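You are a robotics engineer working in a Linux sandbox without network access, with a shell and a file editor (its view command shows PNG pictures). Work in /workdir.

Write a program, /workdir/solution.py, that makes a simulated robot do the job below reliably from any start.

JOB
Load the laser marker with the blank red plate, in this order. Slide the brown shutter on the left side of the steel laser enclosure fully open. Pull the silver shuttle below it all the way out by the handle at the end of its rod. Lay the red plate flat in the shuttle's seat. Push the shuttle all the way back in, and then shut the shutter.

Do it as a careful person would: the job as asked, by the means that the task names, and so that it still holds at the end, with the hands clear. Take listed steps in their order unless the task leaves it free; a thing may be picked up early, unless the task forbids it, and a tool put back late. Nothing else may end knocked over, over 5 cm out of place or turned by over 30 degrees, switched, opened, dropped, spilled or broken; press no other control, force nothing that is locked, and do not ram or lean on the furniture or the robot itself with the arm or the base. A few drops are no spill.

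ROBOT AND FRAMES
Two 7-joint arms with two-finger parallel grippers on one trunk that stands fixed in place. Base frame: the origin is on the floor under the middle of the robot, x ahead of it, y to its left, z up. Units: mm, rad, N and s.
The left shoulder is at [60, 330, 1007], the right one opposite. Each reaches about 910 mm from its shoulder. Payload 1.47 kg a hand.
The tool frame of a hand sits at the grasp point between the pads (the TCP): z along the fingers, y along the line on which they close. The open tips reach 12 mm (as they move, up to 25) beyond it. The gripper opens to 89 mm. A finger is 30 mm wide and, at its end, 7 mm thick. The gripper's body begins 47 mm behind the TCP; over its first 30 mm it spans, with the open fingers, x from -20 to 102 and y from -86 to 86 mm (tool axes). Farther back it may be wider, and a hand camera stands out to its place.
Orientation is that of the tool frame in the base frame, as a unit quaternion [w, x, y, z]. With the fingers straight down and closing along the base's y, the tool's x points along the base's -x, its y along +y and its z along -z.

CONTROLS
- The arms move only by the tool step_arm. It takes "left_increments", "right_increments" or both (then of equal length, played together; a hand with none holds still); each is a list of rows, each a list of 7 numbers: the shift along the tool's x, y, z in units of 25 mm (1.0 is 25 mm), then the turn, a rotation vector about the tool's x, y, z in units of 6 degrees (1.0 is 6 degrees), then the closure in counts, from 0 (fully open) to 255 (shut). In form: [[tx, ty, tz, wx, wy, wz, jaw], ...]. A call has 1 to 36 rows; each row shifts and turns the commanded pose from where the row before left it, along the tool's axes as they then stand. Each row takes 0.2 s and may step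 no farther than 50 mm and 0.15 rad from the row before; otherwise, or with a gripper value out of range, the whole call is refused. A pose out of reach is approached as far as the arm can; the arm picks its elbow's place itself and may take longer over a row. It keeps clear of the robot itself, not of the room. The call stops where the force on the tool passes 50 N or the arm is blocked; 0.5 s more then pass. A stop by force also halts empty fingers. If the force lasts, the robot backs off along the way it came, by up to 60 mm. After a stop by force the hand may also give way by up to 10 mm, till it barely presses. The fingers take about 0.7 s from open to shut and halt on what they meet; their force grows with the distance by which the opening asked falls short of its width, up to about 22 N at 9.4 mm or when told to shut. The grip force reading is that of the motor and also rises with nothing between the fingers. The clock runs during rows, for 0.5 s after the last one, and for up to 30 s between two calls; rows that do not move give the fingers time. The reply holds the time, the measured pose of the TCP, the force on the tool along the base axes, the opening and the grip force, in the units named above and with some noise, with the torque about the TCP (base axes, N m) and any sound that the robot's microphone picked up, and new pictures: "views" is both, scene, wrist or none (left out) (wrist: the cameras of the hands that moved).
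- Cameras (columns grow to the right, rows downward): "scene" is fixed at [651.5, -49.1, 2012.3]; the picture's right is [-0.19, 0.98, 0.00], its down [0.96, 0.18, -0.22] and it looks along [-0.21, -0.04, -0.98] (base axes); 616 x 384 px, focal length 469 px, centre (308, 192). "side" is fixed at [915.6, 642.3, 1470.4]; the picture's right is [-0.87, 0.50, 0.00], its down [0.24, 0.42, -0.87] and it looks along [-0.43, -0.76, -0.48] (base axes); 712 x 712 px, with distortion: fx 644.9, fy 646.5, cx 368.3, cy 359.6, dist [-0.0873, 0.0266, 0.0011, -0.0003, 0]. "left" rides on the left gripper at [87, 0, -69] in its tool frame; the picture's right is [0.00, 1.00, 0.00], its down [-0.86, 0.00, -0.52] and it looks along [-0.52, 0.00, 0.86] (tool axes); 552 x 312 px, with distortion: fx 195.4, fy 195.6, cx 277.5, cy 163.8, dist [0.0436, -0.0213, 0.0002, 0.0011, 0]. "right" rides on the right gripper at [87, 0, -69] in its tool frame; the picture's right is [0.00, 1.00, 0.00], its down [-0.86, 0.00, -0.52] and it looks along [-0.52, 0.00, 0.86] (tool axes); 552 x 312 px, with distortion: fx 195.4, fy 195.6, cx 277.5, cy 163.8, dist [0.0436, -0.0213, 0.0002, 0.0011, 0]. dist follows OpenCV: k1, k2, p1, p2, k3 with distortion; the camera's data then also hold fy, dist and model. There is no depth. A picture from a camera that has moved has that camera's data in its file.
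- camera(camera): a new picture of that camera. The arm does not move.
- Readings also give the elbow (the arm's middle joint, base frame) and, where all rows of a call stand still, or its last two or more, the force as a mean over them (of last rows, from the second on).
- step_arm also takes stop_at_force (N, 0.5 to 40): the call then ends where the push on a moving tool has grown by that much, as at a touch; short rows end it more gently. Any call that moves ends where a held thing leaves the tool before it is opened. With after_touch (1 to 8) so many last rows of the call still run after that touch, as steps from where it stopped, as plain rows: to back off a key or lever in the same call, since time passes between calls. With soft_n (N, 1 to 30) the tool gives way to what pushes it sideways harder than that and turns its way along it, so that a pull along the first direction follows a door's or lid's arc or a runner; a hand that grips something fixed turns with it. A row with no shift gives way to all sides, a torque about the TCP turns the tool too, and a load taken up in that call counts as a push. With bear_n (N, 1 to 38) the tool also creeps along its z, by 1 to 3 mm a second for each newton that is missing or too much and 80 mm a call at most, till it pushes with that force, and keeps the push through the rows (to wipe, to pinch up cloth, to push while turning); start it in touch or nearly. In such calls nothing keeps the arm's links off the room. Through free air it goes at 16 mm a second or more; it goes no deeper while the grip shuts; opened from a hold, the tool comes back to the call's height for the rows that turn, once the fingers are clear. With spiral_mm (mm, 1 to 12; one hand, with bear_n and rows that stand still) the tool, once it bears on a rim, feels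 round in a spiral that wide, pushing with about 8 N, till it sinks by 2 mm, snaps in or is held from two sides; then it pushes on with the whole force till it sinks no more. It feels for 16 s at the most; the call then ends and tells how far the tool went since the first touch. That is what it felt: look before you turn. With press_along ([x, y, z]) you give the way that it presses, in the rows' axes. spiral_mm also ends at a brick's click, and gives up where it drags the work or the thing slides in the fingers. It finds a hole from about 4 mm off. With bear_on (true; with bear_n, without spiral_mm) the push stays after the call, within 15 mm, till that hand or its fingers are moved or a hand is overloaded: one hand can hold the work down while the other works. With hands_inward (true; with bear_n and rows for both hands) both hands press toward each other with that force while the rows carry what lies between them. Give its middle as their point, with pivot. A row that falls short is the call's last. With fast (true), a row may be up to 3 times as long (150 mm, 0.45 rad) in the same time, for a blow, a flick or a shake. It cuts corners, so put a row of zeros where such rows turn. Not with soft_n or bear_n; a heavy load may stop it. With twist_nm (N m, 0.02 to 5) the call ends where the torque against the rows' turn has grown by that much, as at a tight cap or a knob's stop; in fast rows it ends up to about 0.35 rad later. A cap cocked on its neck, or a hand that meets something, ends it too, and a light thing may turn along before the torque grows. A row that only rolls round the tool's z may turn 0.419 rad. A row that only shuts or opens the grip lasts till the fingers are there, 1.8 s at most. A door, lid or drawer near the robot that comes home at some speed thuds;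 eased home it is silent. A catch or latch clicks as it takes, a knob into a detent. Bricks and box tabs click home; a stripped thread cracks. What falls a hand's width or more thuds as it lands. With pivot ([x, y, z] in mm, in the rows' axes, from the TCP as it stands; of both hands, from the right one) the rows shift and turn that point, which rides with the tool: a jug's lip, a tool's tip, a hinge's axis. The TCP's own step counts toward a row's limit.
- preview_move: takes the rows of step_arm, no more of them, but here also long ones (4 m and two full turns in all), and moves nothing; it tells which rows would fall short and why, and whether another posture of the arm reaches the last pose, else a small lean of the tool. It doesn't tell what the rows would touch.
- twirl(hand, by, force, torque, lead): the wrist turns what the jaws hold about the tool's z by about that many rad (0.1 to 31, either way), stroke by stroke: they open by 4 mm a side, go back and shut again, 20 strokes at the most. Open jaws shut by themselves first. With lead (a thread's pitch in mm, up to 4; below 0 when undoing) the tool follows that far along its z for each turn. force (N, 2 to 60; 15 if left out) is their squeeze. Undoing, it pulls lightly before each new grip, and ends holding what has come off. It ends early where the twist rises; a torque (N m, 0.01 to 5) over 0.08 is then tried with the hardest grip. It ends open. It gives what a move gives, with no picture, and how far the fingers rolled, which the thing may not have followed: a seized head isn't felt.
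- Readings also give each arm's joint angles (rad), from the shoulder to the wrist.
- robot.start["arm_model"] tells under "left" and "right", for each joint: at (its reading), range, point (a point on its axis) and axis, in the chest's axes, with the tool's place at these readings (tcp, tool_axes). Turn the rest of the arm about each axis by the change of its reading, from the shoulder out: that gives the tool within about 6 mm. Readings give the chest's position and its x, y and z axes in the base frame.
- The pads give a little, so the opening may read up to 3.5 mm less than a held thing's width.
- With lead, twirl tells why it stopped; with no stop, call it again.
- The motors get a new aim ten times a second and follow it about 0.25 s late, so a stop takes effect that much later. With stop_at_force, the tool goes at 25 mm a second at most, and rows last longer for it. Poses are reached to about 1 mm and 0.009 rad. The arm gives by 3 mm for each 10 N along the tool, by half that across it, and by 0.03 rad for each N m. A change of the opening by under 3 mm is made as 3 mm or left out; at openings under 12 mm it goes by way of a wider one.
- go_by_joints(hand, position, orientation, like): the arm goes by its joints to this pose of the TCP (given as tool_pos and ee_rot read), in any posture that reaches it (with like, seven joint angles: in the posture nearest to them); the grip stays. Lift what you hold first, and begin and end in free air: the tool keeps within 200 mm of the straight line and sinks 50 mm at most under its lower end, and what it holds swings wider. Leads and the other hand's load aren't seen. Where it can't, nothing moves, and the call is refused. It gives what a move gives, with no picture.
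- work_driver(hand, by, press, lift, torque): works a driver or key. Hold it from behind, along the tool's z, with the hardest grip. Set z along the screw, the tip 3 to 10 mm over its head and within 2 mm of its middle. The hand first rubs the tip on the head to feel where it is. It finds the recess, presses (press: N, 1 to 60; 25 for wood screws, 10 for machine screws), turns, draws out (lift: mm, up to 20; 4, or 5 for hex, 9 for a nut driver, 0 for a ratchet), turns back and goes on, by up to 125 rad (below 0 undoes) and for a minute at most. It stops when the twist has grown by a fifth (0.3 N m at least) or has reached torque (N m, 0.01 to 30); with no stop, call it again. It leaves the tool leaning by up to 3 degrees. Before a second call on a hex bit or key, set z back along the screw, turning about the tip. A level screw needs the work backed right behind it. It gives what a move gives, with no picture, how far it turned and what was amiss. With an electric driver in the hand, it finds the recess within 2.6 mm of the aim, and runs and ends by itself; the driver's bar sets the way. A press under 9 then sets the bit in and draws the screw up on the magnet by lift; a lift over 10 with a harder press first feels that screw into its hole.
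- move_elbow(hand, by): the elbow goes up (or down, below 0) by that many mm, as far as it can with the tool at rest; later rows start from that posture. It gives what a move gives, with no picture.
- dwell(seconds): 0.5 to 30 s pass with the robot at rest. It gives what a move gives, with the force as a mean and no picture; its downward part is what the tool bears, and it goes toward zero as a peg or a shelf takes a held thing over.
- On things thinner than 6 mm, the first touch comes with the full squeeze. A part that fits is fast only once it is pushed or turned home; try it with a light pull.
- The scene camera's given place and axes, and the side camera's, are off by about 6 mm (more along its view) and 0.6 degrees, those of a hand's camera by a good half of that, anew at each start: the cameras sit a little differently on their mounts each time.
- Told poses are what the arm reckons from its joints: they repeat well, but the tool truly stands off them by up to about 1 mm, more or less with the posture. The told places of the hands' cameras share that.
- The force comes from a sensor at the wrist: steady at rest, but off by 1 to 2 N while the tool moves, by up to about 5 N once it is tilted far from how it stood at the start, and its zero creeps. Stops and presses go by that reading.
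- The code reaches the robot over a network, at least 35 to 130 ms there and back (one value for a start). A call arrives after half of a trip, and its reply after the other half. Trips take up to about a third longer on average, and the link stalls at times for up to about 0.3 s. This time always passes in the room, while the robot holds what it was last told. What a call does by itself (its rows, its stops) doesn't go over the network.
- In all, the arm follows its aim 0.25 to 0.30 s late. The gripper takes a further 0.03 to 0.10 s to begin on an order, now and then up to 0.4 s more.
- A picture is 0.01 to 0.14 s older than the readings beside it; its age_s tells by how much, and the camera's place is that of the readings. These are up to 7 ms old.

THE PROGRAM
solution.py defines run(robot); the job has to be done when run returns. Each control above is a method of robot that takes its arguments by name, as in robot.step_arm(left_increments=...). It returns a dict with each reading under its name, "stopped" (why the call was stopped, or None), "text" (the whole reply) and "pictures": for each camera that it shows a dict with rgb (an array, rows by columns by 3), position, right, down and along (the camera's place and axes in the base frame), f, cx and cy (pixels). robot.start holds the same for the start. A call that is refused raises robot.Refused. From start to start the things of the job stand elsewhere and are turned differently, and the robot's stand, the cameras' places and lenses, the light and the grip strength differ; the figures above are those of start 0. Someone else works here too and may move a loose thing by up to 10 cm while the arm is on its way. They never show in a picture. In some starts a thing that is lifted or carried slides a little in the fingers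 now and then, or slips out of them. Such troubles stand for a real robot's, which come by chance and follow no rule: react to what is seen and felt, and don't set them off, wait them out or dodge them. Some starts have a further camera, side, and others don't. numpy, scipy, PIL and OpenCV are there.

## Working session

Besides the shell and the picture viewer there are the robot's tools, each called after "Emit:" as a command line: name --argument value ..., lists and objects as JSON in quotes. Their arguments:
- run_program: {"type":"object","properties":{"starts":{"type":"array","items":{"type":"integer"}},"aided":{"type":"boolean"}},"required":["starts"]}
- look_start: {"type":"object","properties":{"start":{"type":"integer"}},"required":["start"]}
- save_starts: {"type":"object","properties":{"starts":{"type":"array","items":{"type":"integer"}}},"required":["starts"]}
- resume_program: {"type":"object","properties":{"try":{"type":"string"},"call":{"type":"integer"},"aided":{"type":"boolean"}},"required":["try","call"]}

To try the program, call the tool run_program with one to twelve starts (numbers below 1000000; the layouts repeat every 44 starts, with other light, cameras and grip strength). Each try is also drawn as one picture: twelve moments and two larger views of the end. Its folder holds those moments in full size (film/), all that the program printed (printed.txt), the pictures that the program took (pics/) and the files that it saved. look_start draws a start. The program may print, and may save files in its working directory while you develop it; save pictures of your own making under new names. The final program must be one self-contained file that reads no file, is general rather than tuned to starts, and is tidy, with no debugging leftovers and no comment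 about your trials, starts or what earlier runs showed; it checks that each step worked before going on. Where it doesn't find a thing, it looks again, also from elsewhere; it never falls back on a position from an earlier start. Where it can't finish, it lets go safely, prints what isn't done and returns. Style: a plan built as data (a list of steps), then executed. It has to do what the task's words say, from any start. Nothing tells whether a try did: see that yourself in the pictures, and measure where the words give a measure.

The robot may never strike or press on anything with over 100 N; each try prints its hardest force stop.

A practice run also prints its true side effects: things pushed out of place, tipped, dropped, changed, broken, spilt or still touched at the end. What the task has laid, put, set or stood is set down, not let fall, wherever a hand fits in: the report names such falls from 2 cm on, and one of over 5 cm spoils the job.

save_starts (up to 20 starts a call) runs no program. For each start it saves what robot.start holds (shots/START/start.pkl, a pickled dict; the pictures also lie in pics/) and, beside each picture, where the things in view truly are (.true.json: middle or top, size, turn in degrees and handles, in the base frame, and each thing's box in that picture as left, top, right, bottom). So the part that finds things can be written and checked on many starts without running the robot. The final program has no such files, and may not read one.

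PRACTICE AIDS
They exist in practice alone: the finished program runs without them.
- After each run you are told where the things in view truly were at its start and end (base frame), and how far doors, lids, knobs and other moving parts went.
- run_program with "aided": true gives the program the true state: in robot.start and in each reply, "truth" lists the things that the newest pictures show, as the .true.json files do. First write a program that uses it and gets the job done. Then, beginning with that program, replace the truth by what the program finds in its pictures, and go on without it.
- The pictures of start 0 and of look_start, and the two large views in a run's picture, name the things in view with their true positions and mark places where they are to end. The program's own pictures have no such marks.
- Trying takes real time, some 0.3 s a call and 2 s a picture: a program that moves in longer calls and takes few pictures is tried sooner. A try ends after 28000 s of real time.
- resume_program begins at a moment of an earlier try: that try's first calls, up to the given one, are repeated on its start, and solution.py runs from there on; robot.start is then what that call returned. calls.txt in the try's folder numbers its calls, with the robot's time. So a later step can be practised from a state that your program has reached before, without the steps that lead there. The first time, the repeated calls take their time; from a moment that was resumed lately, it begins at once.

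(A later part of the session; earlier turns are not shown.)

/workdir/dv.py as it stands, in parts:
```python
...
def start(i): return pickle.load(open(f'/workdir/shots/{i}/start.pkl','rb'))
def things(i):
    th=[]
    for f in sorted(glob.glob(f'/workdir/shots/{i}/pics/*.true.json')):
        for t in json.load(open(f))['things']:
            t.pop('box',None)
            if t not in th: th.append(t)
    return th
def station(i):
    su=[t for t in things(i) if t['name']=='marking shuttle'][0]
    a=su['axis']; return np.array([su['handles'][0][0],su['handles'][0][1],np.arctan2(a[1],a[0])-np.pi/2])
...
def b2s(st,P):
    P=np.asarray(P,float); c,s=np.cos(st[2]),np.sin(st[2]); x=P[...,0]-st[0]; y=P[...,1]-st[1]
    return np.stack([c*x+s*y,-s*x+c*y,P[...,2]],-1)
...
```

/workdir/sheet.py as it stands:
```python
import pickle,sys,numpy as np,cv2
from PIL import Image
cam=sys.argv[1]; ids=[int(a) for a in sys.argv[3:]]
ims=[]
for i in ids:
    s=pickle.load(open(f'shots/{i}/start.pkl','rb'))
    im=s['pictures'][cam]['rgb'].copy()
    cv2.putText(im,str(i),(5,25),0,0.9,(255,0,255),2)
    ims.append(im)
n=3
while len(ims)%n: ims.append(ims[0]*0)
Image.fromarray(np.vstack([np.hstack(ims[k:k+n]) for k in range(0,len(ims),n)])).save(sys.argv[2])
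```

View /workdir/start0/pics/000_scene.png

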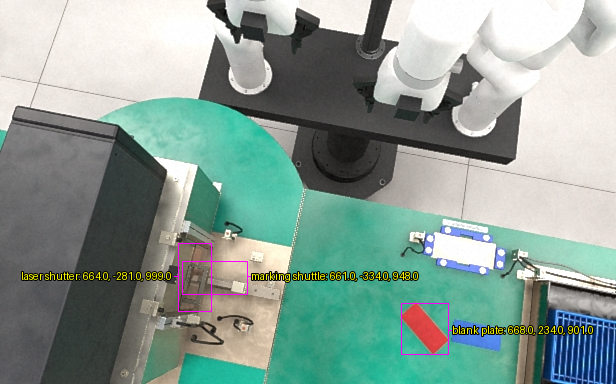

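View /workdir/start0/pics/000_side.png

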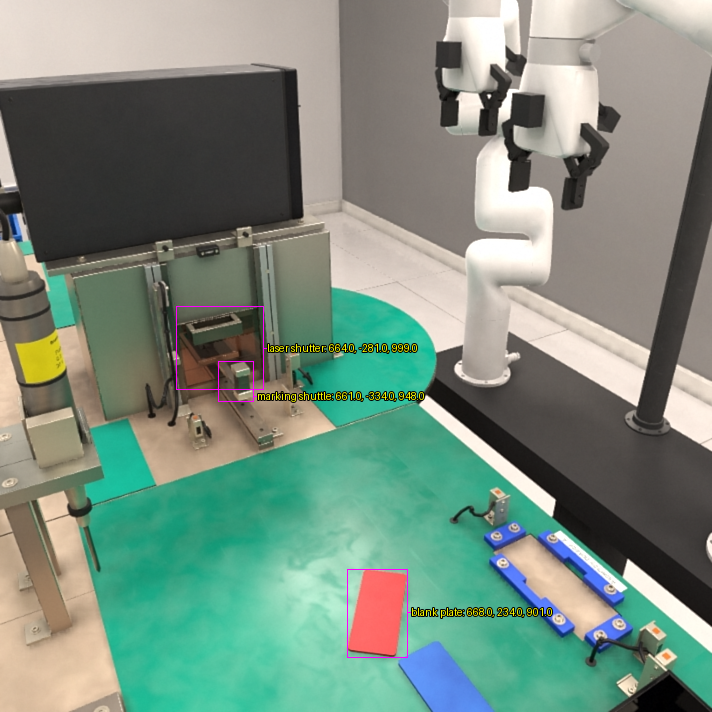

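```bash
cd /workdir && cat > summ3.py <<'E'
from dv import *
np.set_printoptions(precision=0,suppress=True,linewidth=200)
for i in range(44):
    st=station(i); th=things(i); s=start(i)
    pl=[t for t in th if t['name']=='blank plate']
    r=[t for t in pl if abs(t['yaw']+90-np.degrees(st[2]))>0.6 or len(pl)==1]
    out=[]
    for t in pl: out.append((b2s(st,t['centre'])[:2],round(t['yaw']-np.degrees(st[2]))))
    c=np.array(pl[0]['centre'])
    print(i,st[:2],round(np.degrees(st[2])),out,'dL %.0f dR %.0f'%(np.hypot(c[0]-60,c[1]-330),np.hypot(c[0]-60,c[1]+330)),'L',np.array(s['left_tool_pos']),'R',np.array(s['right_tool_pos']),'cam',np.array(s['pictures']['scene']['position']))
E
python3 summ3.py; cat runs/008*/printed.txt | cut -c1-330; cat runs/007*/printed.txt | cut -c1-250
```

```text
0 [ 661. -191.] 0 [(array([  7., 425.]), 51)] dL 616 dR 829 L [ 316.   48. 1272.] R [ 259. -189. 1318.] cam [ 652.  -49. 2012.]
1 [ 611. -341.] 0 [(array([-87., 353.]), 15), (array([ -1., 364.]), -90)] dL 563 dR 576 L [ 463.    2. 1227.] R [ 216. -237. 1318.] cam [ 624. -228. 1974.]
2 [ 611. -241.] 0 [(array([-91., 136.]), 173), (array([ -1., 400.]), -90)] dL 633 dR 512 L [ 463.   -5. 1227.] R [ 245. -206. 1326.] cam [ 823.  -51. 2203.]
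3 [ 711. -241.] 0 [(array([-24., 302.]), 0)] dL 682 dR 739 L [ 313.   70. 1290.] R [ 289. -265. 1227.] cam [ 474.  -48. 2321.]
4 [ 561. -291.] 0 [(array([198., 320.]), -79), (array([ -1., 551.]), -90)] dL 761 dR 786 L [ 462.   24. 1227.] R [ 236. -216. 1313.] cam [ 412. -173. 2009.]
5 [ 711. -241.] 0 [(array([ 81., 181.]), -149), (array([-47., 431.]), -90)] dL 829 dR 780 L [ 463.   10. 1227.] R [ 312. -237. 1274.] cam [ 436. -115. 1933.]
6 [ 711. -241.] 0 [(array([181., 314.]), -92), (array([-39., 431.]), -90)] dL 871 dR 924 L [ 461.   41. 1227.] R [ 318. -228. 1227.] cam [ 858. -109. 1997.]
7 [ 611. -341.] 0 [(array([ 51., 302.]), 14), (array([-48., 431.]), -90)] dL 706 dR 669 L [ 320.  -19. 1227.] R [ 274. -373. 1307.] cam [ 691. -131. 2287.]
8 [ 661. -241.] 0 [(array([ 12., 423.]), -179), (array([-90., 431.]), -90)] dL 631 dR 799 L [ 387.   56. 1227.] R [ 254. -195. 1334.] cam [ 390.  -91. 2012.]
9 [ 661. -291.] 0 [(array([ 67., 267.]), -67)] dL 756 dR 735 L [ 461.   44. 1227.] R [ 305. -246. 1290.] cam [ 602.  -96. 2307.]
10 [ 561. -291.] 0 [(array([-52., 161.]), 8)] dL 643 dR 492 L [ 391.   14. 1278.] R [ 285. -269. 1266.] cam [ 461. -186. 1934.]
11 [ 611. -241.] 0 [(array([190., 261.]), -78), (array([ 55., 431.]), -90)] dL 803 dR 820 L [ 460.   43. 1227.] R [ 313. -235. 1270.] cam [ 248. -101. 1916.]
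12 [ 661. -291.] 0 [(array([-78., 356.]), -112), (array([ -1., 507.]), -90)] dL 586 dR 655 L [ 461.   39. 1228.] R [ 295. -258. 1268.] cam [ 378. -164. 1992.]
13 [ 611. -241.] 0 [(array([-58., 226.]), 147), (array([-69., 431.]), -90)] dL 602 dR 585 L [ 461.   37. 1227.] R [ 288. -266. 1285.] cam [ 636. -129. 1914.]
14 [ 561. -391.] 0 [(array([165., 355.]), -154)] dL 760 dR 728 L [ 318.  -36. 1261.] R [ 276. -370. 1291.] cam [ 849. -284. 1933.]
15 [ 661. -341.] 0 [(array([ -2., 324.]), -39)] dL 692 dR 676 L [ 462.    0. 1227.] R [ 279. -275. 1227.] cam [ 890.  -16. 2238.]
16 [ 661. -191.] 0 [(array([195., 224.]), -97)] dL 850 dR 875 L [ 309.   85. 1255.] R [ 224. -574. 1317.] cam [ 364.  -53. 2043.]
17 [ 661. -241.] 0 [(array([ 78., 475.]), 49)] dL 686 dR 883 L [ 382.   87. 1227.] R [ 320. -227. 1284.] cam [ 635.  -84. 2041.]
18 [ 711. -341.] 0 [(array([165., 245.]), -30)] dL 921 dR 849 L [ 319.  -19. 1251.] R [ 228. -224. 1319.] cam [1015. -131. 2288.]
19 [ 661. -291.] 0 [(array([-69., 288.]), -58)] dL 628 dR 624 L [ 462.   25. 1227.] R [ 276. -278. 1301.] cam [ 300. -103. 2308.]
20 [ 661. -291.] 0 [(array([-83., 320.]), 12)] dL 599 dR 630 L [ 388.   50. 1271.] R [ 231. -222. 1313.] cam [ 793.  -94. 2289.]
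21 [ 711. -291.] 0 [(array([-92., 245.]), -113), (array([-72., 431.]), -90)] dL 674 dR 627 L [ 462.   26. 1227.] R [ 282. -273. 1301.] cam [ 859.  -97. 2267.]
22 [ 611. -241.] 0 [(array([ 86., 487.]), -105), (array([ -1., 466.]), -90)] dL 643 dR 859 L [ 462.   32. 1227.] R [ 316. -231. 1284.] cam [ 633.  -97. 2046.]
23 [ 711. -241.] 0 [(array([ 40., 383.]), 112)] dL 716 dR 837 L [ 316.   56. 1227.] R [ 325. -219. 1266.] cam [ 878. -110. 1955.]
24 [ 561. -291.] 0 [(array([ 96., 325.]), -20), (array([ -1., 378.]), -90)] dL 666 dR 699 L [ 463.   -6. 1227.] R [ 247. -304. 1318.] cam [ 685. -178. 1949.]
25 [ 611. -341.] 0 [(array([ 43., 152.]), 95)] dL 789 dR 611 L [ 388.  -56. 1227.] R [ 275. -279. 1273.] cam [ 609. -225. 1917.]
26 [ 561. -291.] 0 [(array([ 30., 434.]), -65), (array([ -1., 567.]), -90)] dL 563 dR 711 L [ 463.    9. 1227.] R [ 222. -231. 1312.] cam [ 871.  -77. 2292.]
27 [ 262. -744.] -45 [(array([165., 155.]), 9)] dL 1163 dR 600 L [ 463.    0. 1227.] R [ 210. -242. 1334.] cam [ 403. -638. 2122.]
28 [ 761. -291.] 0 [(array([ 77., 248.]), 166), (array([ -1., 352.]), -90)] dL 863 dR 829 L [ 462.   18. 1227.] R [ 286. -269. 1253.] cam [ 449. -170. 1984.]
29 [ 611. -241.] 0 [(array([-48., 176.]), 85)] dL 640 dR 569 L [ 463.   28. 1227.] R [ 248. -202. 1322.] cam [ 695. -149. 1901.]
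30 [ 711. -241.] 0 [(array([120., 217.]), -30), (array([ -1., 319.]), -90)] dL 848 dR 830 L [ 462.   24. 1227.] R [ 234. -218. 1327.] cam [ 873.  -25. 2301.]
31 [ 561. -291.] 0 [(array([-78., 120.]), 176), (array([ -1., 353.]), -90)] dL 656 dR 452 L [ 320.  -14. 1227.] R [ 265. -380. 1248.] cam [ 838. -119. 2194.]
32 [ 661. -191.] 0 [(array([206., 529.]), -154)] dL 807 dR 1048 L [ 382.   86. 1227.] R [ 327. -216. 1227.] cam [ 730.  -37. 2073.]
33 [ 561. -291.] 0 [(array([150., 227.]), 109), (array([ -1., 305.]), -90)] dL 761 dR 703 L [ 320.  -11. 1227.] R [ 202. -249. 1344.] cam [ 782. -347. 1915.]
34 [ 711. -241.] 0 [(array([-60., 212.]), -140), (array([-108.,  431.]), -90)] dL 691 dR 663 L [ 462.   29. 1227.] R [ 231. -222. 1318.] cam [ 918.  -47. 2234.]
35 [ 611. -241.] 0 [(array([  7., 374.]), -116), (array([103., 431.]), -90)] dL 592 dR 725 L [ 461.   40. 1227.] R [ 323. -221. 1291.] cam [ 580. -128. 1988.]
36 [ 661. -291.] 0 [(array([ 19., 230.]), 5)] dL 733 dR 676 L [ 320.  -22. 1258.] R [ 276. -278. 1289.] cam [ 302.  -90. 2271.]
37 [ 561. -291.] 0 [(array([ 19., 152.]), -24)] dL 700 dR 554 L [ 320.  -16. 1227.] R [ 320. -390. 1264.] cam [ 713.  -90. 2220.]
38 [ 611. -241.] 0 [(array([132., 464.]), 117), (array([ -1., 495.]), -90)] dL 691 dR 879 L [ 461.   30. 1227.] R [ 306. -243. 1290.] cam [ 766. -119. 2021.]
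39 [ 561. -291.] 0 [(array([ 42., 188.]), -70), (array([-74., 431.]), -90)] dL 695 dR 589 L [ 463.   -5. 1227.] R [ 265. -288. 1283.] cam [ 598. -108. 2252.]
40 [ 561. -291.] 0 [(array([170., 235.]), 91), (array([ -1., 346.]), -90)] dL 774 dR 725 L [ 321.  -17. 1257.] R [ 273. -282. 1290.] cam [ 785. -166. 1927.]
41 [ 561. -391.] 0 [(array([-50., 316.]), -88), (array([ 92., 431.]), -90)] dL 606 dR 518 L [ 387.  -58. 1227.] R [ 186. -710. 1227.] cam [ 634. -270. 1962.]
42 [ 661. -191.] 0 [(array([ 13., 175.]), -172)] dL 705 dR 690 L [ 380.   95. 1227.] R [ 219. -577. 1302.] cam [ 418. -133. 2025.]
43 [ 661. -291.] 0 [(array([-26., 150.]), 32)] dL 743 dR 605 L [ 320.  -15. 1227.] R [ 388. -423. 1256.] cam [ 633. -173. 1924.]
{'name': 'blank plate', 'centre': [856.0, 33.0, 901.0], 'size': [110.0, 50.0, 3.0], 'yaw': -97.0, 'tilt': 0, 'foot_top_z': [900.0, 903.0]}
 GJ e 0.0000 want [ 0.16  0.03 -0.    1.32 -0.    1.79  2.83] err [0.6 0.1 0. ] t 6.7 left S [-149.4  450.1 1200. ] q [ 0.14  0.04  0.02  1.32 -0.    1.79  2.83] F [0.8, -0.4, 0.3] w 88.7 0.2 stop  []
truth [('shutter', -0.0), ('shuttle', 0.0)]
 GJ e 0.0000 want [ 0.04  0.09 -0.    1.56 -0.    1.5  -1.53] err [ 0.3  0.1 -0.2] t 12.5 left S [ -99.7  500.1 1099.8] q [-0.02  0.09  0.07  1.55 -0.01  1.5  -1.52] F [0.5, -0.6, 0.3] w 88.7 0.0 stop  []
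truth [('shutter', -0.0), ('shuttle', 0.0), {'name': 'blue slotted tray', 'centre': [647.0, 617.0, 930.0], 'size': [240.0, 150.0, 56.0], 'yaw': -90.0, 'tilt': 0, 'foot_top_z': [902.0, 958.0]}, {'name': 'black feed box', 'centre': [729.0, 637.0, 935.0], 'size': [335.0, 434.0, 74.0], 'yaw': -90.0, 'tilt': 0, 'foot_top_z': [898.0, 
 GJ e 0.0000 want [ 0.05 -0.26  0.    1.93 -0.    1.47 -1.52] err [-0.2 -0.2  0.3] t 13.8 left S [-200.2  499.8 1100.3] q [ 0.05 -0.26  0.    1.92 -0.    1.47 -1.52] F [0.3, 0.3, 0.6] w 88.7 0.0 stop  []
truth [('shutter', -0.0), ('shuttle', 0.0), {'name': 'blue slotted tray', 'centre': [647.0, 617.0, 930.0], 'size': [240.0, 150.0, 56.0], 'yaw': -90.0, 'tilt': 0, 'foot_top_z': [902.0, 958.0]}]
 GJ e 0.0000 want [ 0.05  0.12 -0.    1.45 -0.3   1.4  -1.46] err [ 0.2  0.3 -0.2] t 15.2 left S [ -49.8  560.3 1149.8] q [ 0.04  0.13  0.02  1.44 -0.3   1.4  -1.46] F [0.2, 0.9, -0.3] w 88.7 0.0 stop  []
truth [('shutter', -0.0), ('shuttle', 0.0), {'name': 'blue slotted tray', 'centre': [647.0, 617.0, 930.0], 'size': [240.0, 150.0, 56.0], 'yaw': -90.0, 'tilt': 0, 'foot_top_z': [902.0, 958.0]}, {'name': 'black feed box', 'centre': [729.0, 637.0, 935.0], 'size': [335.0, 434.0, 74.0], 'yaw': -90.0, 'tilt': 0, 'foot_top_z': [898.0, 
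 GJ e 0.0000 want [ 0.29 -0.2   0.    1.87 -0.    1.47  0.29] err [-0.2 -0.3 -0.4] t 18.1 left S [-200.2  399.7 1099.6] q [ 0.24 -0.2   0.04  1.87  0.01  1.47  0.29] F [0.7, -0.1, 0.2] w 88.7 0.1 stop  []
truth [('shutter', -0.0), ('shuttle', 0.0)]
 GJ e 0.0000 want [ 0.23  0.42  0.    1.83 -0.1  -0.58  0.08] err [-0.2 -0.1 -0.1] t 21.6 left S [ 109.8  329.9 1149.9] q [ 1.03  1.05 -1.56  1.65 -0.6  -0.9   1.59] F [-1.2, 0.3, -0.9] w 88.7 0.0 stop  []
truth [('shutter', -0.0), ('shuttle', 0.0)]
 GJ e 0.0000 want [ 0.46  0.7  -0.    1.69  0.25 -0.74 -0.17] err [-0.1 -0.4  0.2] t 25.4 left S [ 109.9  229.6 1050.2] q [-0.1   0.93  0.95  1.62  0.38 -0.87 -0.96] F [-1.2, 0.4, -0.5] w 88.7 0.0 stop  []
truth [('shutter', -0.0), ('shuttle', 0.0)]
 GJ e 0.0000 want [ 0.24  0.72  0.    1.85 -0.06 -0.9   0.03] err [ -4.7 -85.2  14.4] t 27.0 left S [ 105.3  244.8 1014.4] q [ 0.06  0.83  0.53  1.72  0.18 -0.89 -0.52] F [-1.3, 0.0, -0.6] w 88.7 0.0 stop stopped (left hand): the arm was blocked; the commanded pose is now th ['the left forearm leant on something, up to 33 N', 's
truth [('shutter', -0.0), ('shuttle', 0.0)]
 err [ -4.5 -85.6  14.4] 0.044 t 28.9 left S [ 105.5  244.4 1014.4] q [ 0.06  0.84  0.53  1.71  0.18 -0.9  -0.52] F [-1.3, -0.2, -0.6] w 0.0 17.1 stop  ['the left forearm leant on something, up to 10 N', 'stops so far: 1']
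 GJ e 0.0000 want [ 0.32  0.75  0.04  1.45  0.14 -0.02 -0.17] err [-0.36  0.12 -0.41] t 30.7 left S [161.9 260.1 966.2] q [ 0.31  0.75  0.04  1.45  0.12 -0.02 -0.15] F [-0.7, 0.2, -0.1] w 0.0 17.3 stop  ['the left forearm leant on something, up to 6 N', 'stops so far: 1']
truth [('shutter', -0.0), ('shuttle', 0.0)]
 err [0.53 0.29 0.19] 0.004 t 33.9 left S [219.  239.3 941.8] q [ 0.33  1.05  0.01  0.98  0.1   0.14 -0.12] F [-0.4, 0.7, -0.8] w 0.0 16.9 stop  ['stops so far: 1']
truth [('shutter', -0.0), ('shuttle', 0.0)]
truth [('shutter', -0.0), ('shuttle', 0.0)]
mat err [0.43 0.09 4.99] 0.004 t 38.4 left S [218.9 239.1 926.6] q [ 0.33  1.08  0.01  0.99  0.1   0.12 -0.12] F [-0.1, 0.2, 0.3] w 0.0 17.1 stop stopped in row 19 (left hand): the force on the tool changed by as muc ['stops so far: 1']
[879.47  48.01 926.61]
rake err [ 0.1  -0.27  2.6 ] 0.007 t 40.6 left S [179.3 243.7 929.2] q [ 0.34  0.89  0.02  1.32  0.11 -0.04 -0.12] F [0.8, 0.5, 3.2] w 0.0 15.2 stop  ['stops so far: 1']
truth [('shutter', -0.0), ('shuttle', 0.0)]
{'name': 'blank plate', 'centre': [827.0, 33.0, 901.0], 'size': [110.0, 50.0, 3.0], 'yaw': -89.0, 'tilt': 0, 'foot_top_z': [900.0, 903.0]}
rake err [ 0.7  -0.85  2.8 ] 0.008 t 43.2 left S [140.2 248.  929.4] q [ 0.35  0.76  0.02  1.56  0.12 -0.15 -0.12] F [1.4, 0.1, 3.4] w 0.0 15.3 stop  ['stops so far: 1']
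truth [('shutter', -0.0), ('shuttle', 0.0)]
{'name': 'blank plate', 'centre': [826.0, 33.0, 901.0], 'size': [110.0, 50.0, 3.0], 'yaw': -89.0, 'tilt': 0, 'foot_top_z': [900.0, 903.0]}
rake err [ 0.71 -0.32  0.  ] 0.004 t 45.7 left S [100.5 253.4 926.6] q [ 0.37  0.65  0.02  1.76  0.13 -0.24 -0.12] F [1.4, 0.1, 1.7] w 0.0 16.5 stop  ['stops so far: 1']
truth [('shutter', -0.0), ('shuttle', 0.0)]
{'name': 'blank plate', 'centre': [826.0, 33.0, 901.0], 'size': [110.0, 50.0, 3.0], 'yaw': -89.0, 'tilt': 0, 'foot_top_z': [900.0, 903.0]}
truth [('shutter', -0.0), ('shuttle', 0.0)]
 err [ 0.11 -0.12 -1.7 ] 0.002 t 47.0 left S [ 99.9 253.6 984.9] q [ 0.4   0.54 -0.02  1.75  0.14 -0.11 -0.11] F [-0.6, 0.1, -0.2] w 0.0 17.0 stop  ['stops so far: 1']
{'name': 'blank plate', 'centre': [826.0, 33.0, 901.0], 'size': [110.0, 50.0, 3.0], 'yaw': -89.0, 'tilt': 0, 'foot_top_z': [900.0, 903.0]}
 err [ 0.31 -0.02 -0.9 ] 0.000 t 48.9 left S [100.1 253.7 985.7] q [ 0.4   0.54 -0.02  1.75  0.14 -0.11 -0.11] F [-0.8, 0.5, -0.3] w 66.3 0.1 stop  ['stops so far: 1']
Traceback (most recent call last):
  File "solution.py", line 127, in run
    joints(x,L,T+[0,0,60],R); x.shot(h)
    ~~~~~~^^^^^^^^^^^^^^^^^^
  File "solution.py", line 89, in joints
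    x.last = x.r.go_by_joints(hand=h, position=p.tolist(), orientation=Rot.from_matrix(R).as_quat(scalar_first=True).tolist(), like=q.tolist())
             ~~~~~~~~~~~~~~~~^^^^^^^^^^^^^^^^^^^^^^^^^^^^^^^^^^^^^^^^^^^^^^^^^^^^^^^^^^^^^^^^^^^^^^^^^^^^^^^^^^^^^^^^^^^^^^^^^^^^^^^^^^^^^^^^^^
Refused: it found no way there; nothing moved
 err [-0.3  0.9  0.3] 0.004 t 3.6 left S [-361.3  691.9 1300.3] F [0.2, -0.1, -0.1] w 88.8 0.1 stop None []
{'name': 'blank plate', 'centre': [520.0, -105.0, 901.0], 'size': [110.0, 50.0, 3.0], 'yaw': 173.0, 'tilt': 0, 'foot_top_z': [900.0, 903.0]}
 err [-0.2  0.1  0.2] 0.006 t 5.7 right S [-250.2  150.1 1250.2] F [0.0, 0.2, 0.4] w 88.8 0.0 stop None []
 err [-0.1  0.3 -0.2] 0.003 t 7.7 right S [-100.1   60.3 1079.8] F [-0.6, -0.2, -0.1] w 88.8 0.1 stop None []
 err [-0.14  0.73  0.2 ] 0.004 t 11.2 right S [ -60.1  -21.7 1041.2] F [2.2, 0.7, 1.2] w 47.4 0.0 stop None []
 err [ 0.3  0.  -0.1] 0.006 t 14.3 right S [ -13.7  -61.  1025.9] F [2.2, 0.8, 1.1] w 47.4 0.0 stop None []
grip err [-0.1  1.   1. ] 0.004 t 16.3 right S [ -14.1  -60.  1027. ] F [1.8, 0.9, 3.5] w 21.8 27.8 stop None []
up err [-0.1  0.9 -6.5] 0.003 t 21.5 right S [ -14.1  -60.1 1127.5] F [1.3, 1.1, -7.0] w 21.8 27.8 stop stopped in row 11 (right hand): the force on the tool changed by as much as was asked; the commanded pose now lies on the row's line, as far along
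 err [0.1 0.  0. ] 0.003 t 22.9 right S [ -14.   -60.1 1127.5] F [1.9, 1.1, -4.4] w 21.8 27.9 stop None []
open err [0.1 0.  0.4] 0.003 t 24.9 right S [ -14.   -60.1 1127.9] F [2.1, 0.9, 1.0] w 46.6 0.0 stop None []
 err [-0.43 -0.77 -0.6 ] 0.003 t 25.9 right S [ -60.3  -22.2 1127.3] F [2.4, 0.7, 0.9] w 46.6 0.1 stop None []
 err [-0.1  0.2 -0.3] 0.002 t 29.2 right S [ -60.1   50.2 1089.7] F [0.2, 0.0, -0.3] w 46.6 0.0 stop None []
 err [-0.1 -0.8  0.8] 0.002 t 30.4 right S [  -0.1   14.2 1040.8] F [0.2, 0.1, -0.1] w 46.6 0.2 stop None []
 err [-0.2 -1.1  0. ] 0.003 t 33.3 right S [ -0.2   0.9 985. ] F [0.3, -0.2, -0.2] w 46.6 0.1 stop None []
grip err [-0.1 -1.1  0. ] 0.003 t 35.3 right S [ -0.1   0.9 985. ] F [-0.2, -0.4, 0.3] w 21.5 27.6 stop None []
out err [ 0.1 -8.8  0.3] 0.005 t 42.5 right S [  0.1 151.2 985.3] F [1.0, -1.4, -0.4] w 21.5 28.3 stop stopped in row 16 (right hand): the force on the tool changed by as much as was asked; the commanded pose now lies on the row's line, as far along 
open err [ 0.  -0.1  0. ] 0.000 t 44.6 right S [  0.1 151.1 985.3] F [0.2, -0.1, -0.3] w 47.4 0.0 stop None []
 err [-0.5  0.2  0.7] 0.002 t 45.8 right S [  -0.5  160.2 1050.7] F [0.2, -0.3, 0.0] w 47.4 0.0 stop None []
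 err [-0.6  0.6  0.4] 0.005 t 47.4 right S [  -0.6    0.6 1020.4] F [-0.3, 0.5, 0.4] w 0.0 21.2 stop None []
 err [0.6 0.3 0. ] 0.004 t 48.4 right S [  0.6  -7.7 985. ] F [-0.1, 0.1, 0.2] w 0.0 21.7 stop None []
floor err [0.  0.2 8.4] 0.004 t 51.1 right S [  0.   -7.8 978.4] F [-0.5, 0.1, 0.8] w 0.0 22.3 stop stopped in row 11 (right hand): the force on the tool changed by as much as was asked; the commanded pose now lies on the row's line, as far along as 
 err [0.1 0.1 0. ] 0.000 t 52.5 right S [  0.1  -7.7 978.4] F [-0.3, 0.1, 0.4] w 0.0 22.5 stop None []
 err [ 0.3 -0.1  0.2] 0.006 t 53.9 right S [  0.3  -8.1 990.2] F [-0.1, 0.1, -0.1] w 50.3 0.0 stop None []
rim err [0.6 0.  9.3] 0.006 t 57.7 right S [  0.6  -8.  979.3] F [-0.2, 0.1, 0.8] w 50.3 0.1 stop stopped in row 16 (right hand): the force on the tool changed by as much as was asked; the commanded pose now lies on the row's line, as far along as th
 err [0.1 0.  0.1] 0.000 t 59.1 right S [  0.7  -8.  979.4] F [0.0, 0.0, 0.5] w 50.3 0.2 stop None []
 err [-1.3  0.3 -0.7] 0.000 t 60.1 right S [  -1.3   10.3 1029.3] F [-0.1, -0.2, 0.0] w 50.3 0.0 stop None []
small 0.3 err [-0.7  0.4 -0.5] 0.000 t 60.9 right S [  -0.4   10.7 1029.8] F [0.0, 0.0, 0.3] w 50.3 0.1 stop None []
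small 0.3 err [-0.8  0.2  0.2] 0.000 t 61.7 right S [  -0.2   10.8 1030.8] F [0.1, -0.2, 0.2] w 50.3 0.0 stop None []
small 0.3 err [-0.4  0.6  0.1] 0.000 t 62.5 right S [   0.5   11.5 1031. ] F [-0.1, 0.0, 0.3] w 50.3 0.0 stop None []
small 0.3 err [-0.7  0.2 -0.3] 0.000 t 63.3 right S [   0.5   11.4 1030.9] F [-0.2, 0.0, 0.3] w 50.3 0.1 stop None []
small -0.5 err [-1.   0.4  0. ] 0.000 t 64.1 right S [  -0.3   11.1 1030.7] F [-0.3, 0.2, 0.0] w 50.3 0.0 stop None []
small -0.5 err [-0.5  0.7  0.6] 0.000 t 64.9 right S [  -0.3   10.9 1030.8] F [0.0, 0.1, 0.2] w 50.3 0.0 stop None []
small 1.0 err [-0.7  0.1 -0.4] 0.000 t 65.7 right S [   0.5   11.3 1030.8] F [0.0, 0.1, 0.2] w 50.3 0.0 stop None []
small -1.0 err [-0.4  0.7  0.7] 0.000 t 66.5 right S [  -0.2   10.9 1030.9] F [-0.2, 0.1, 0.4] w 50.3 0.1 stop None []
 err [-0.4 -0.4 -0.7] 0.006 t 68.4 right S [-100.4  129.6 1059.3] F [0.1, -0.2, 0.3] w 0.0 18.7 stop None []
 err [-1.1   0.   -0.68] 0.003 t 72.0 right S [-104.6  123.5  960. ] F [0.2, 0.8, 1.8] w 0.0 18.2 stop None []
truth [('shutter', 99.4), ('shuttle', 150.0), {'name': 'shuttle seat', 'top': [611.0, -270.0, 954.0], 'size': [114.0, 56.0], 'yaw': -90.0}]
truth [('shutter', 99.4), ('shuttle', 150.0), {'name': 'shuttle seat', 'top': [611.0, -270.0, 954.0], 'size': [114.0, 56.0], 'yaw': -90.0}]
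touch err [-0.2  -0.3  10.12] 0.005 t 76.3 right S [-103.7  123.2  930.8] F [0.4, 0.9, 2.3] w 0.0 21.9 stop stopped in row 18 (right hand): the force on the tool changed by as much as was asked; the commanded pose now lies on the row's line, as far a
 err [0. 0. 0.] 0.000 t 77.7 right S [-103.7  123.2  930.8] F [0.3, 1.1, 2.2] w 0.0 21.5 stop None []
drag err [-0.6 -0.1  0. ] 0.003 t 80.2 right S [-144.3  153.1  930.8] F [1.5, 0.3, 4.5] w 0.0 22.3 stop None []
truth [('shutter', 99.4), ('shuttle', 150.0), {'name': 'shuttle seat', 'top': [611.0, -270.0, 954.0], 'size': [114.0, 56.0], 'yaw': -90.0}]
truth [('shutter', 99.4), ('shuttle', 150.0), {'name': 'shuttle seat', 'top': [611.0, -270.0, 954.0], 'size': [114.0, 56.0], 'yaw': -90.0}]
 err [-0.5  0.2 -1.1] 0.004 t 81.4 right S [-144.8  153.3  989.7] F [-0.1, 0.6, 1.8] w 0.0 18.4 stop None []
{'name': 'blank plate', 'centre': [520.0, -105.0, 901.0], 'size': [110.0, 50.0, 3.0], 'yaw': 173.0, 'tilt': 0, 'foot_top_z': [900.0, 903.0]}
 err [-0.35  0.26 -1.  ] 0.004 t 86.0 right S [-111.2  138.7  999. ] F [0.0, 0.3, 0.4] w 66.2 0.1 stop None []
truth [('shutter', 99.4), ('shuttle', 150.0), {'name': 'shuttle seat', 'top': [611.0, -270.0, 954.0], 'size': [114.0, 56.0], 'yaw': -90.0}]
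 err [-0.15  0.86 -0.8 ] 0.003 t 87.1 right S [-111.   139.3  929.2] F [0.2, -0.1, 0.5] w 66.2 0.2 stop None []
truth [('shutter', 99.4), ('shuttle', 150.0), {'name': 'shuttle seat', 'top': [611.0, -270.0, 954.0], 'size': [114.0, 56.0], 'yaw': -90.0}]
mat err [0.05 0.86 7.7 ] 0.002 t 90.0 right S [-110.8  139.3  919.7] F [0.2, 0.1, 0.6] w 66.2 0.1 stop stopped in row 11 (right hand): the force on the tool changed by as much as was asked; the commanded pose now lies on the row's line, as far along 
 err [0.1 0.  0. ] 0.000 t 91.4 right S [-110.7  139.3  919.7] F [0.1, 0.2, 0.5] w 66.2 0.1 stop None []
lift err [-0.1 -0.3  0. ] 0.000 t 92.3 right S [-110.9  139.   922.2] F [-0.2, -0.1, 0.2] w 66.2 0.0 stop None []
truth [('shutter', 99.4), ('shuttle', 150.0), {'name': 'shuttle seat', 'top': [611.0, -270.0, 954.0], 'size': [114.0, 56.0], 'yaw': -90.0}]
close err [0.2 0.  1. ] 0.000 t 94.0 right S [-110.6  139.3  923.2] F [-0.4, -0.1, 2.5] w 50.0 27.9 stop None []
truth [('shutter', 99.4), ('shuttle', 150.0), {'name': 'shuttle seat', 'top': [611.0, -270.0, 954.0], 'size': [114.0, 56.0], 'yaw': -90.0}]
truth [('shutter', 99.4), ('shuttle', 150.0), {'name': 'shuttle seat', 'top': [611.0, -270.0, 954.0], 'size': [114.0, 56.0], 'yaw': -90.0}]
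 err [-0.4 -0.5  0.4] 0.002 t 95.5 right S [-111.2  138.8  942.6] F [0.1, 0.2, -0.4] w 50.0 28.0 stop None []
truth [('shutter', 99.4), ('shuttle', 150.0), {'name': 'shuttle seat', 'top': [611.0, -270.0, 954.0], 'size': [114.0, 56.0], 'yaw': -90.0}]
truth [('shutter', 99.4), ('shuttle', 150.0), {'name': 'shuttle seat', 'top': [611.0, -270.0, 954.0], 'size': [114.0, 56.0], 'yaw': -90.0}]
{'name': 'blank plate', 'centre': [519.0, -104.0, 921.0], 'size': [110.0, 50.0, 3.0], 'yaw': 173.0, 'tilt': 0, 'foot_top_z': [919.0, 922.0]}
 err [-0.2 -1.3 -0.1] 0.002 t 97.5 right S [-100.2  128.7  999.9] F [0.1, 0.2, -0.4] w 50.0 27.8 stop None []
 err [ 0.1 -0.3 -0.7] 0.005 t 100.7 right S [-69.9  29.7 999.3] F [0.1, 0.0, -0.3] w 50.0 28.2 stop None []
truth [('shutter', 99.4), ('shuttle', 150.0), {'name': 'shuttle seat', 'top': [611.0, -270.0, 954.0], 'size': [114.0, 56.0], 'yaw': -90.0}]
 err [ 0.5  1.6 -1.5] 0.007 t 103.2 right S [  0.5  -7.4 998.5] F [-2.1, 3.3, -0.1] w 50.0 28.4 stop None []
truth [('shutter', 99.3), ('shuttle', 150.0), {'name': 'shuttle seat', 'top': [611.0, -270.0, 954.0], 'size': [114.0, 56.0], 'yaw': -90.0}]
{'name': 'blank plate', 'centre': [611.0, -268.0, 977.0], 'size': [110.0, 50.0, 3.0], 'yaw': 90.0, 'tilt': 0, 'foot_top_z': [975.0, 979.0]}
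 err [ 0.1 -0.5 -0.8] 0.005 t 104.3 right S [  0.1  -9.5 985.2] F [0.1, 0.1, -0.3] w 50.0 27.4 stop None []
truth [('shutter', 99.5), ('shuttle', 150.0), {'name': 'shuttle seat', 'top': [611.0, -270.0, 954.0], 'size': [114.0, 56.0], 'yaw': -90.0}]
truth [('shutter', 99.5), ('shuttle', 150.0), {'name': 'shuttle seat', 'top': [611.0, -270.0, 954.0], 'size': [114.0, 56.0], 'yaw': -90.0}]
seat err [ 0.6 -0.2  9.5] 0.005 t 107.1 right S [  0.6  -9.2 979.5] F [0.0, 0.1, 0.7] w 50.0 27.7 stop stopped in row 11 (right hand): the force on the tool changed by as much as was asked; the commanded pose now lies on the row's line, as far along 
 err [0. 0. 0.] 0.000 t 108.5 right S [  0.6  -9.2 979.5] F [0.0, 0.1, 0.5] w 50.0 28.4 stop None []
truth [('shutter', 99.5), ('shuttle', 150.0), {'name': 'shuttle seat', 'top': [611.0, -270.0, 954.0], 'size': [114.0, 56.0], 'yaw': -90.0}]
release err [ 0.1 -0.1  0. ] 0.000 t 110.0 right S [  0.7  -9.3 979.5] F [0.0, 0.0, 0.2] w 60.7 0.1 stop None []
truth [('shutter', 99.5), ('shuttle', 150.0), {'name': 'shuttle seat', 'top': [611.0, -270.0, 954.0], 'size': [114.0, 56.0], 'yaw': -90.0}]
 err [-0.8  0.6  0. ] 0.002 t 111.2 right S [  -0.8    0.6 1000. ] F [0.2, 0.3, 0.2] w 60.7 0.0 stop None []
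truth [('shutter', 99.5), ('shuttle', 150.0), {'name': 'shuttle seat', 'top': [611.0, -270.0, 954.0], 'size': [114.0, 56.0], 'yaw': -90.0}]
truth [('shutter', 99.5), ('shuttle', 150.0), {'name': 'shuttle seat', 'top': [611.0, -270.0, 954.0], 'size': [114.0, 56.0], 'yaw': -90.0}]
 err [-1.  0. -1.] 0.004 t 112.6 right S [  -1.   60. 1079.] F [-0.1, 0.0, -0.4] w 60.7 0.0 stop None []
truth [('shutter', 99.5), ('shuttle', 150.0), {'name': 'shuttle seat', 'top': [611.0, -270.0, 954.0], 'size': [114.0, 56.0], 'yaw': -90.0}]
{'name': 'blank plate', 'centre': [611.0, -270.0, 955.0], 'size': [110.0, 50.0, 3.0], 'yaw': 90.0, 'tilt': 0, 'foot_top_z': [954.0, 957.0]}
```

```bash
cd /workdir && python3 sheet.py scene v/a.png 0 1 2 3 4 5 6 7 8 9 10 11 12 13 14
```

```text
(no output)
```

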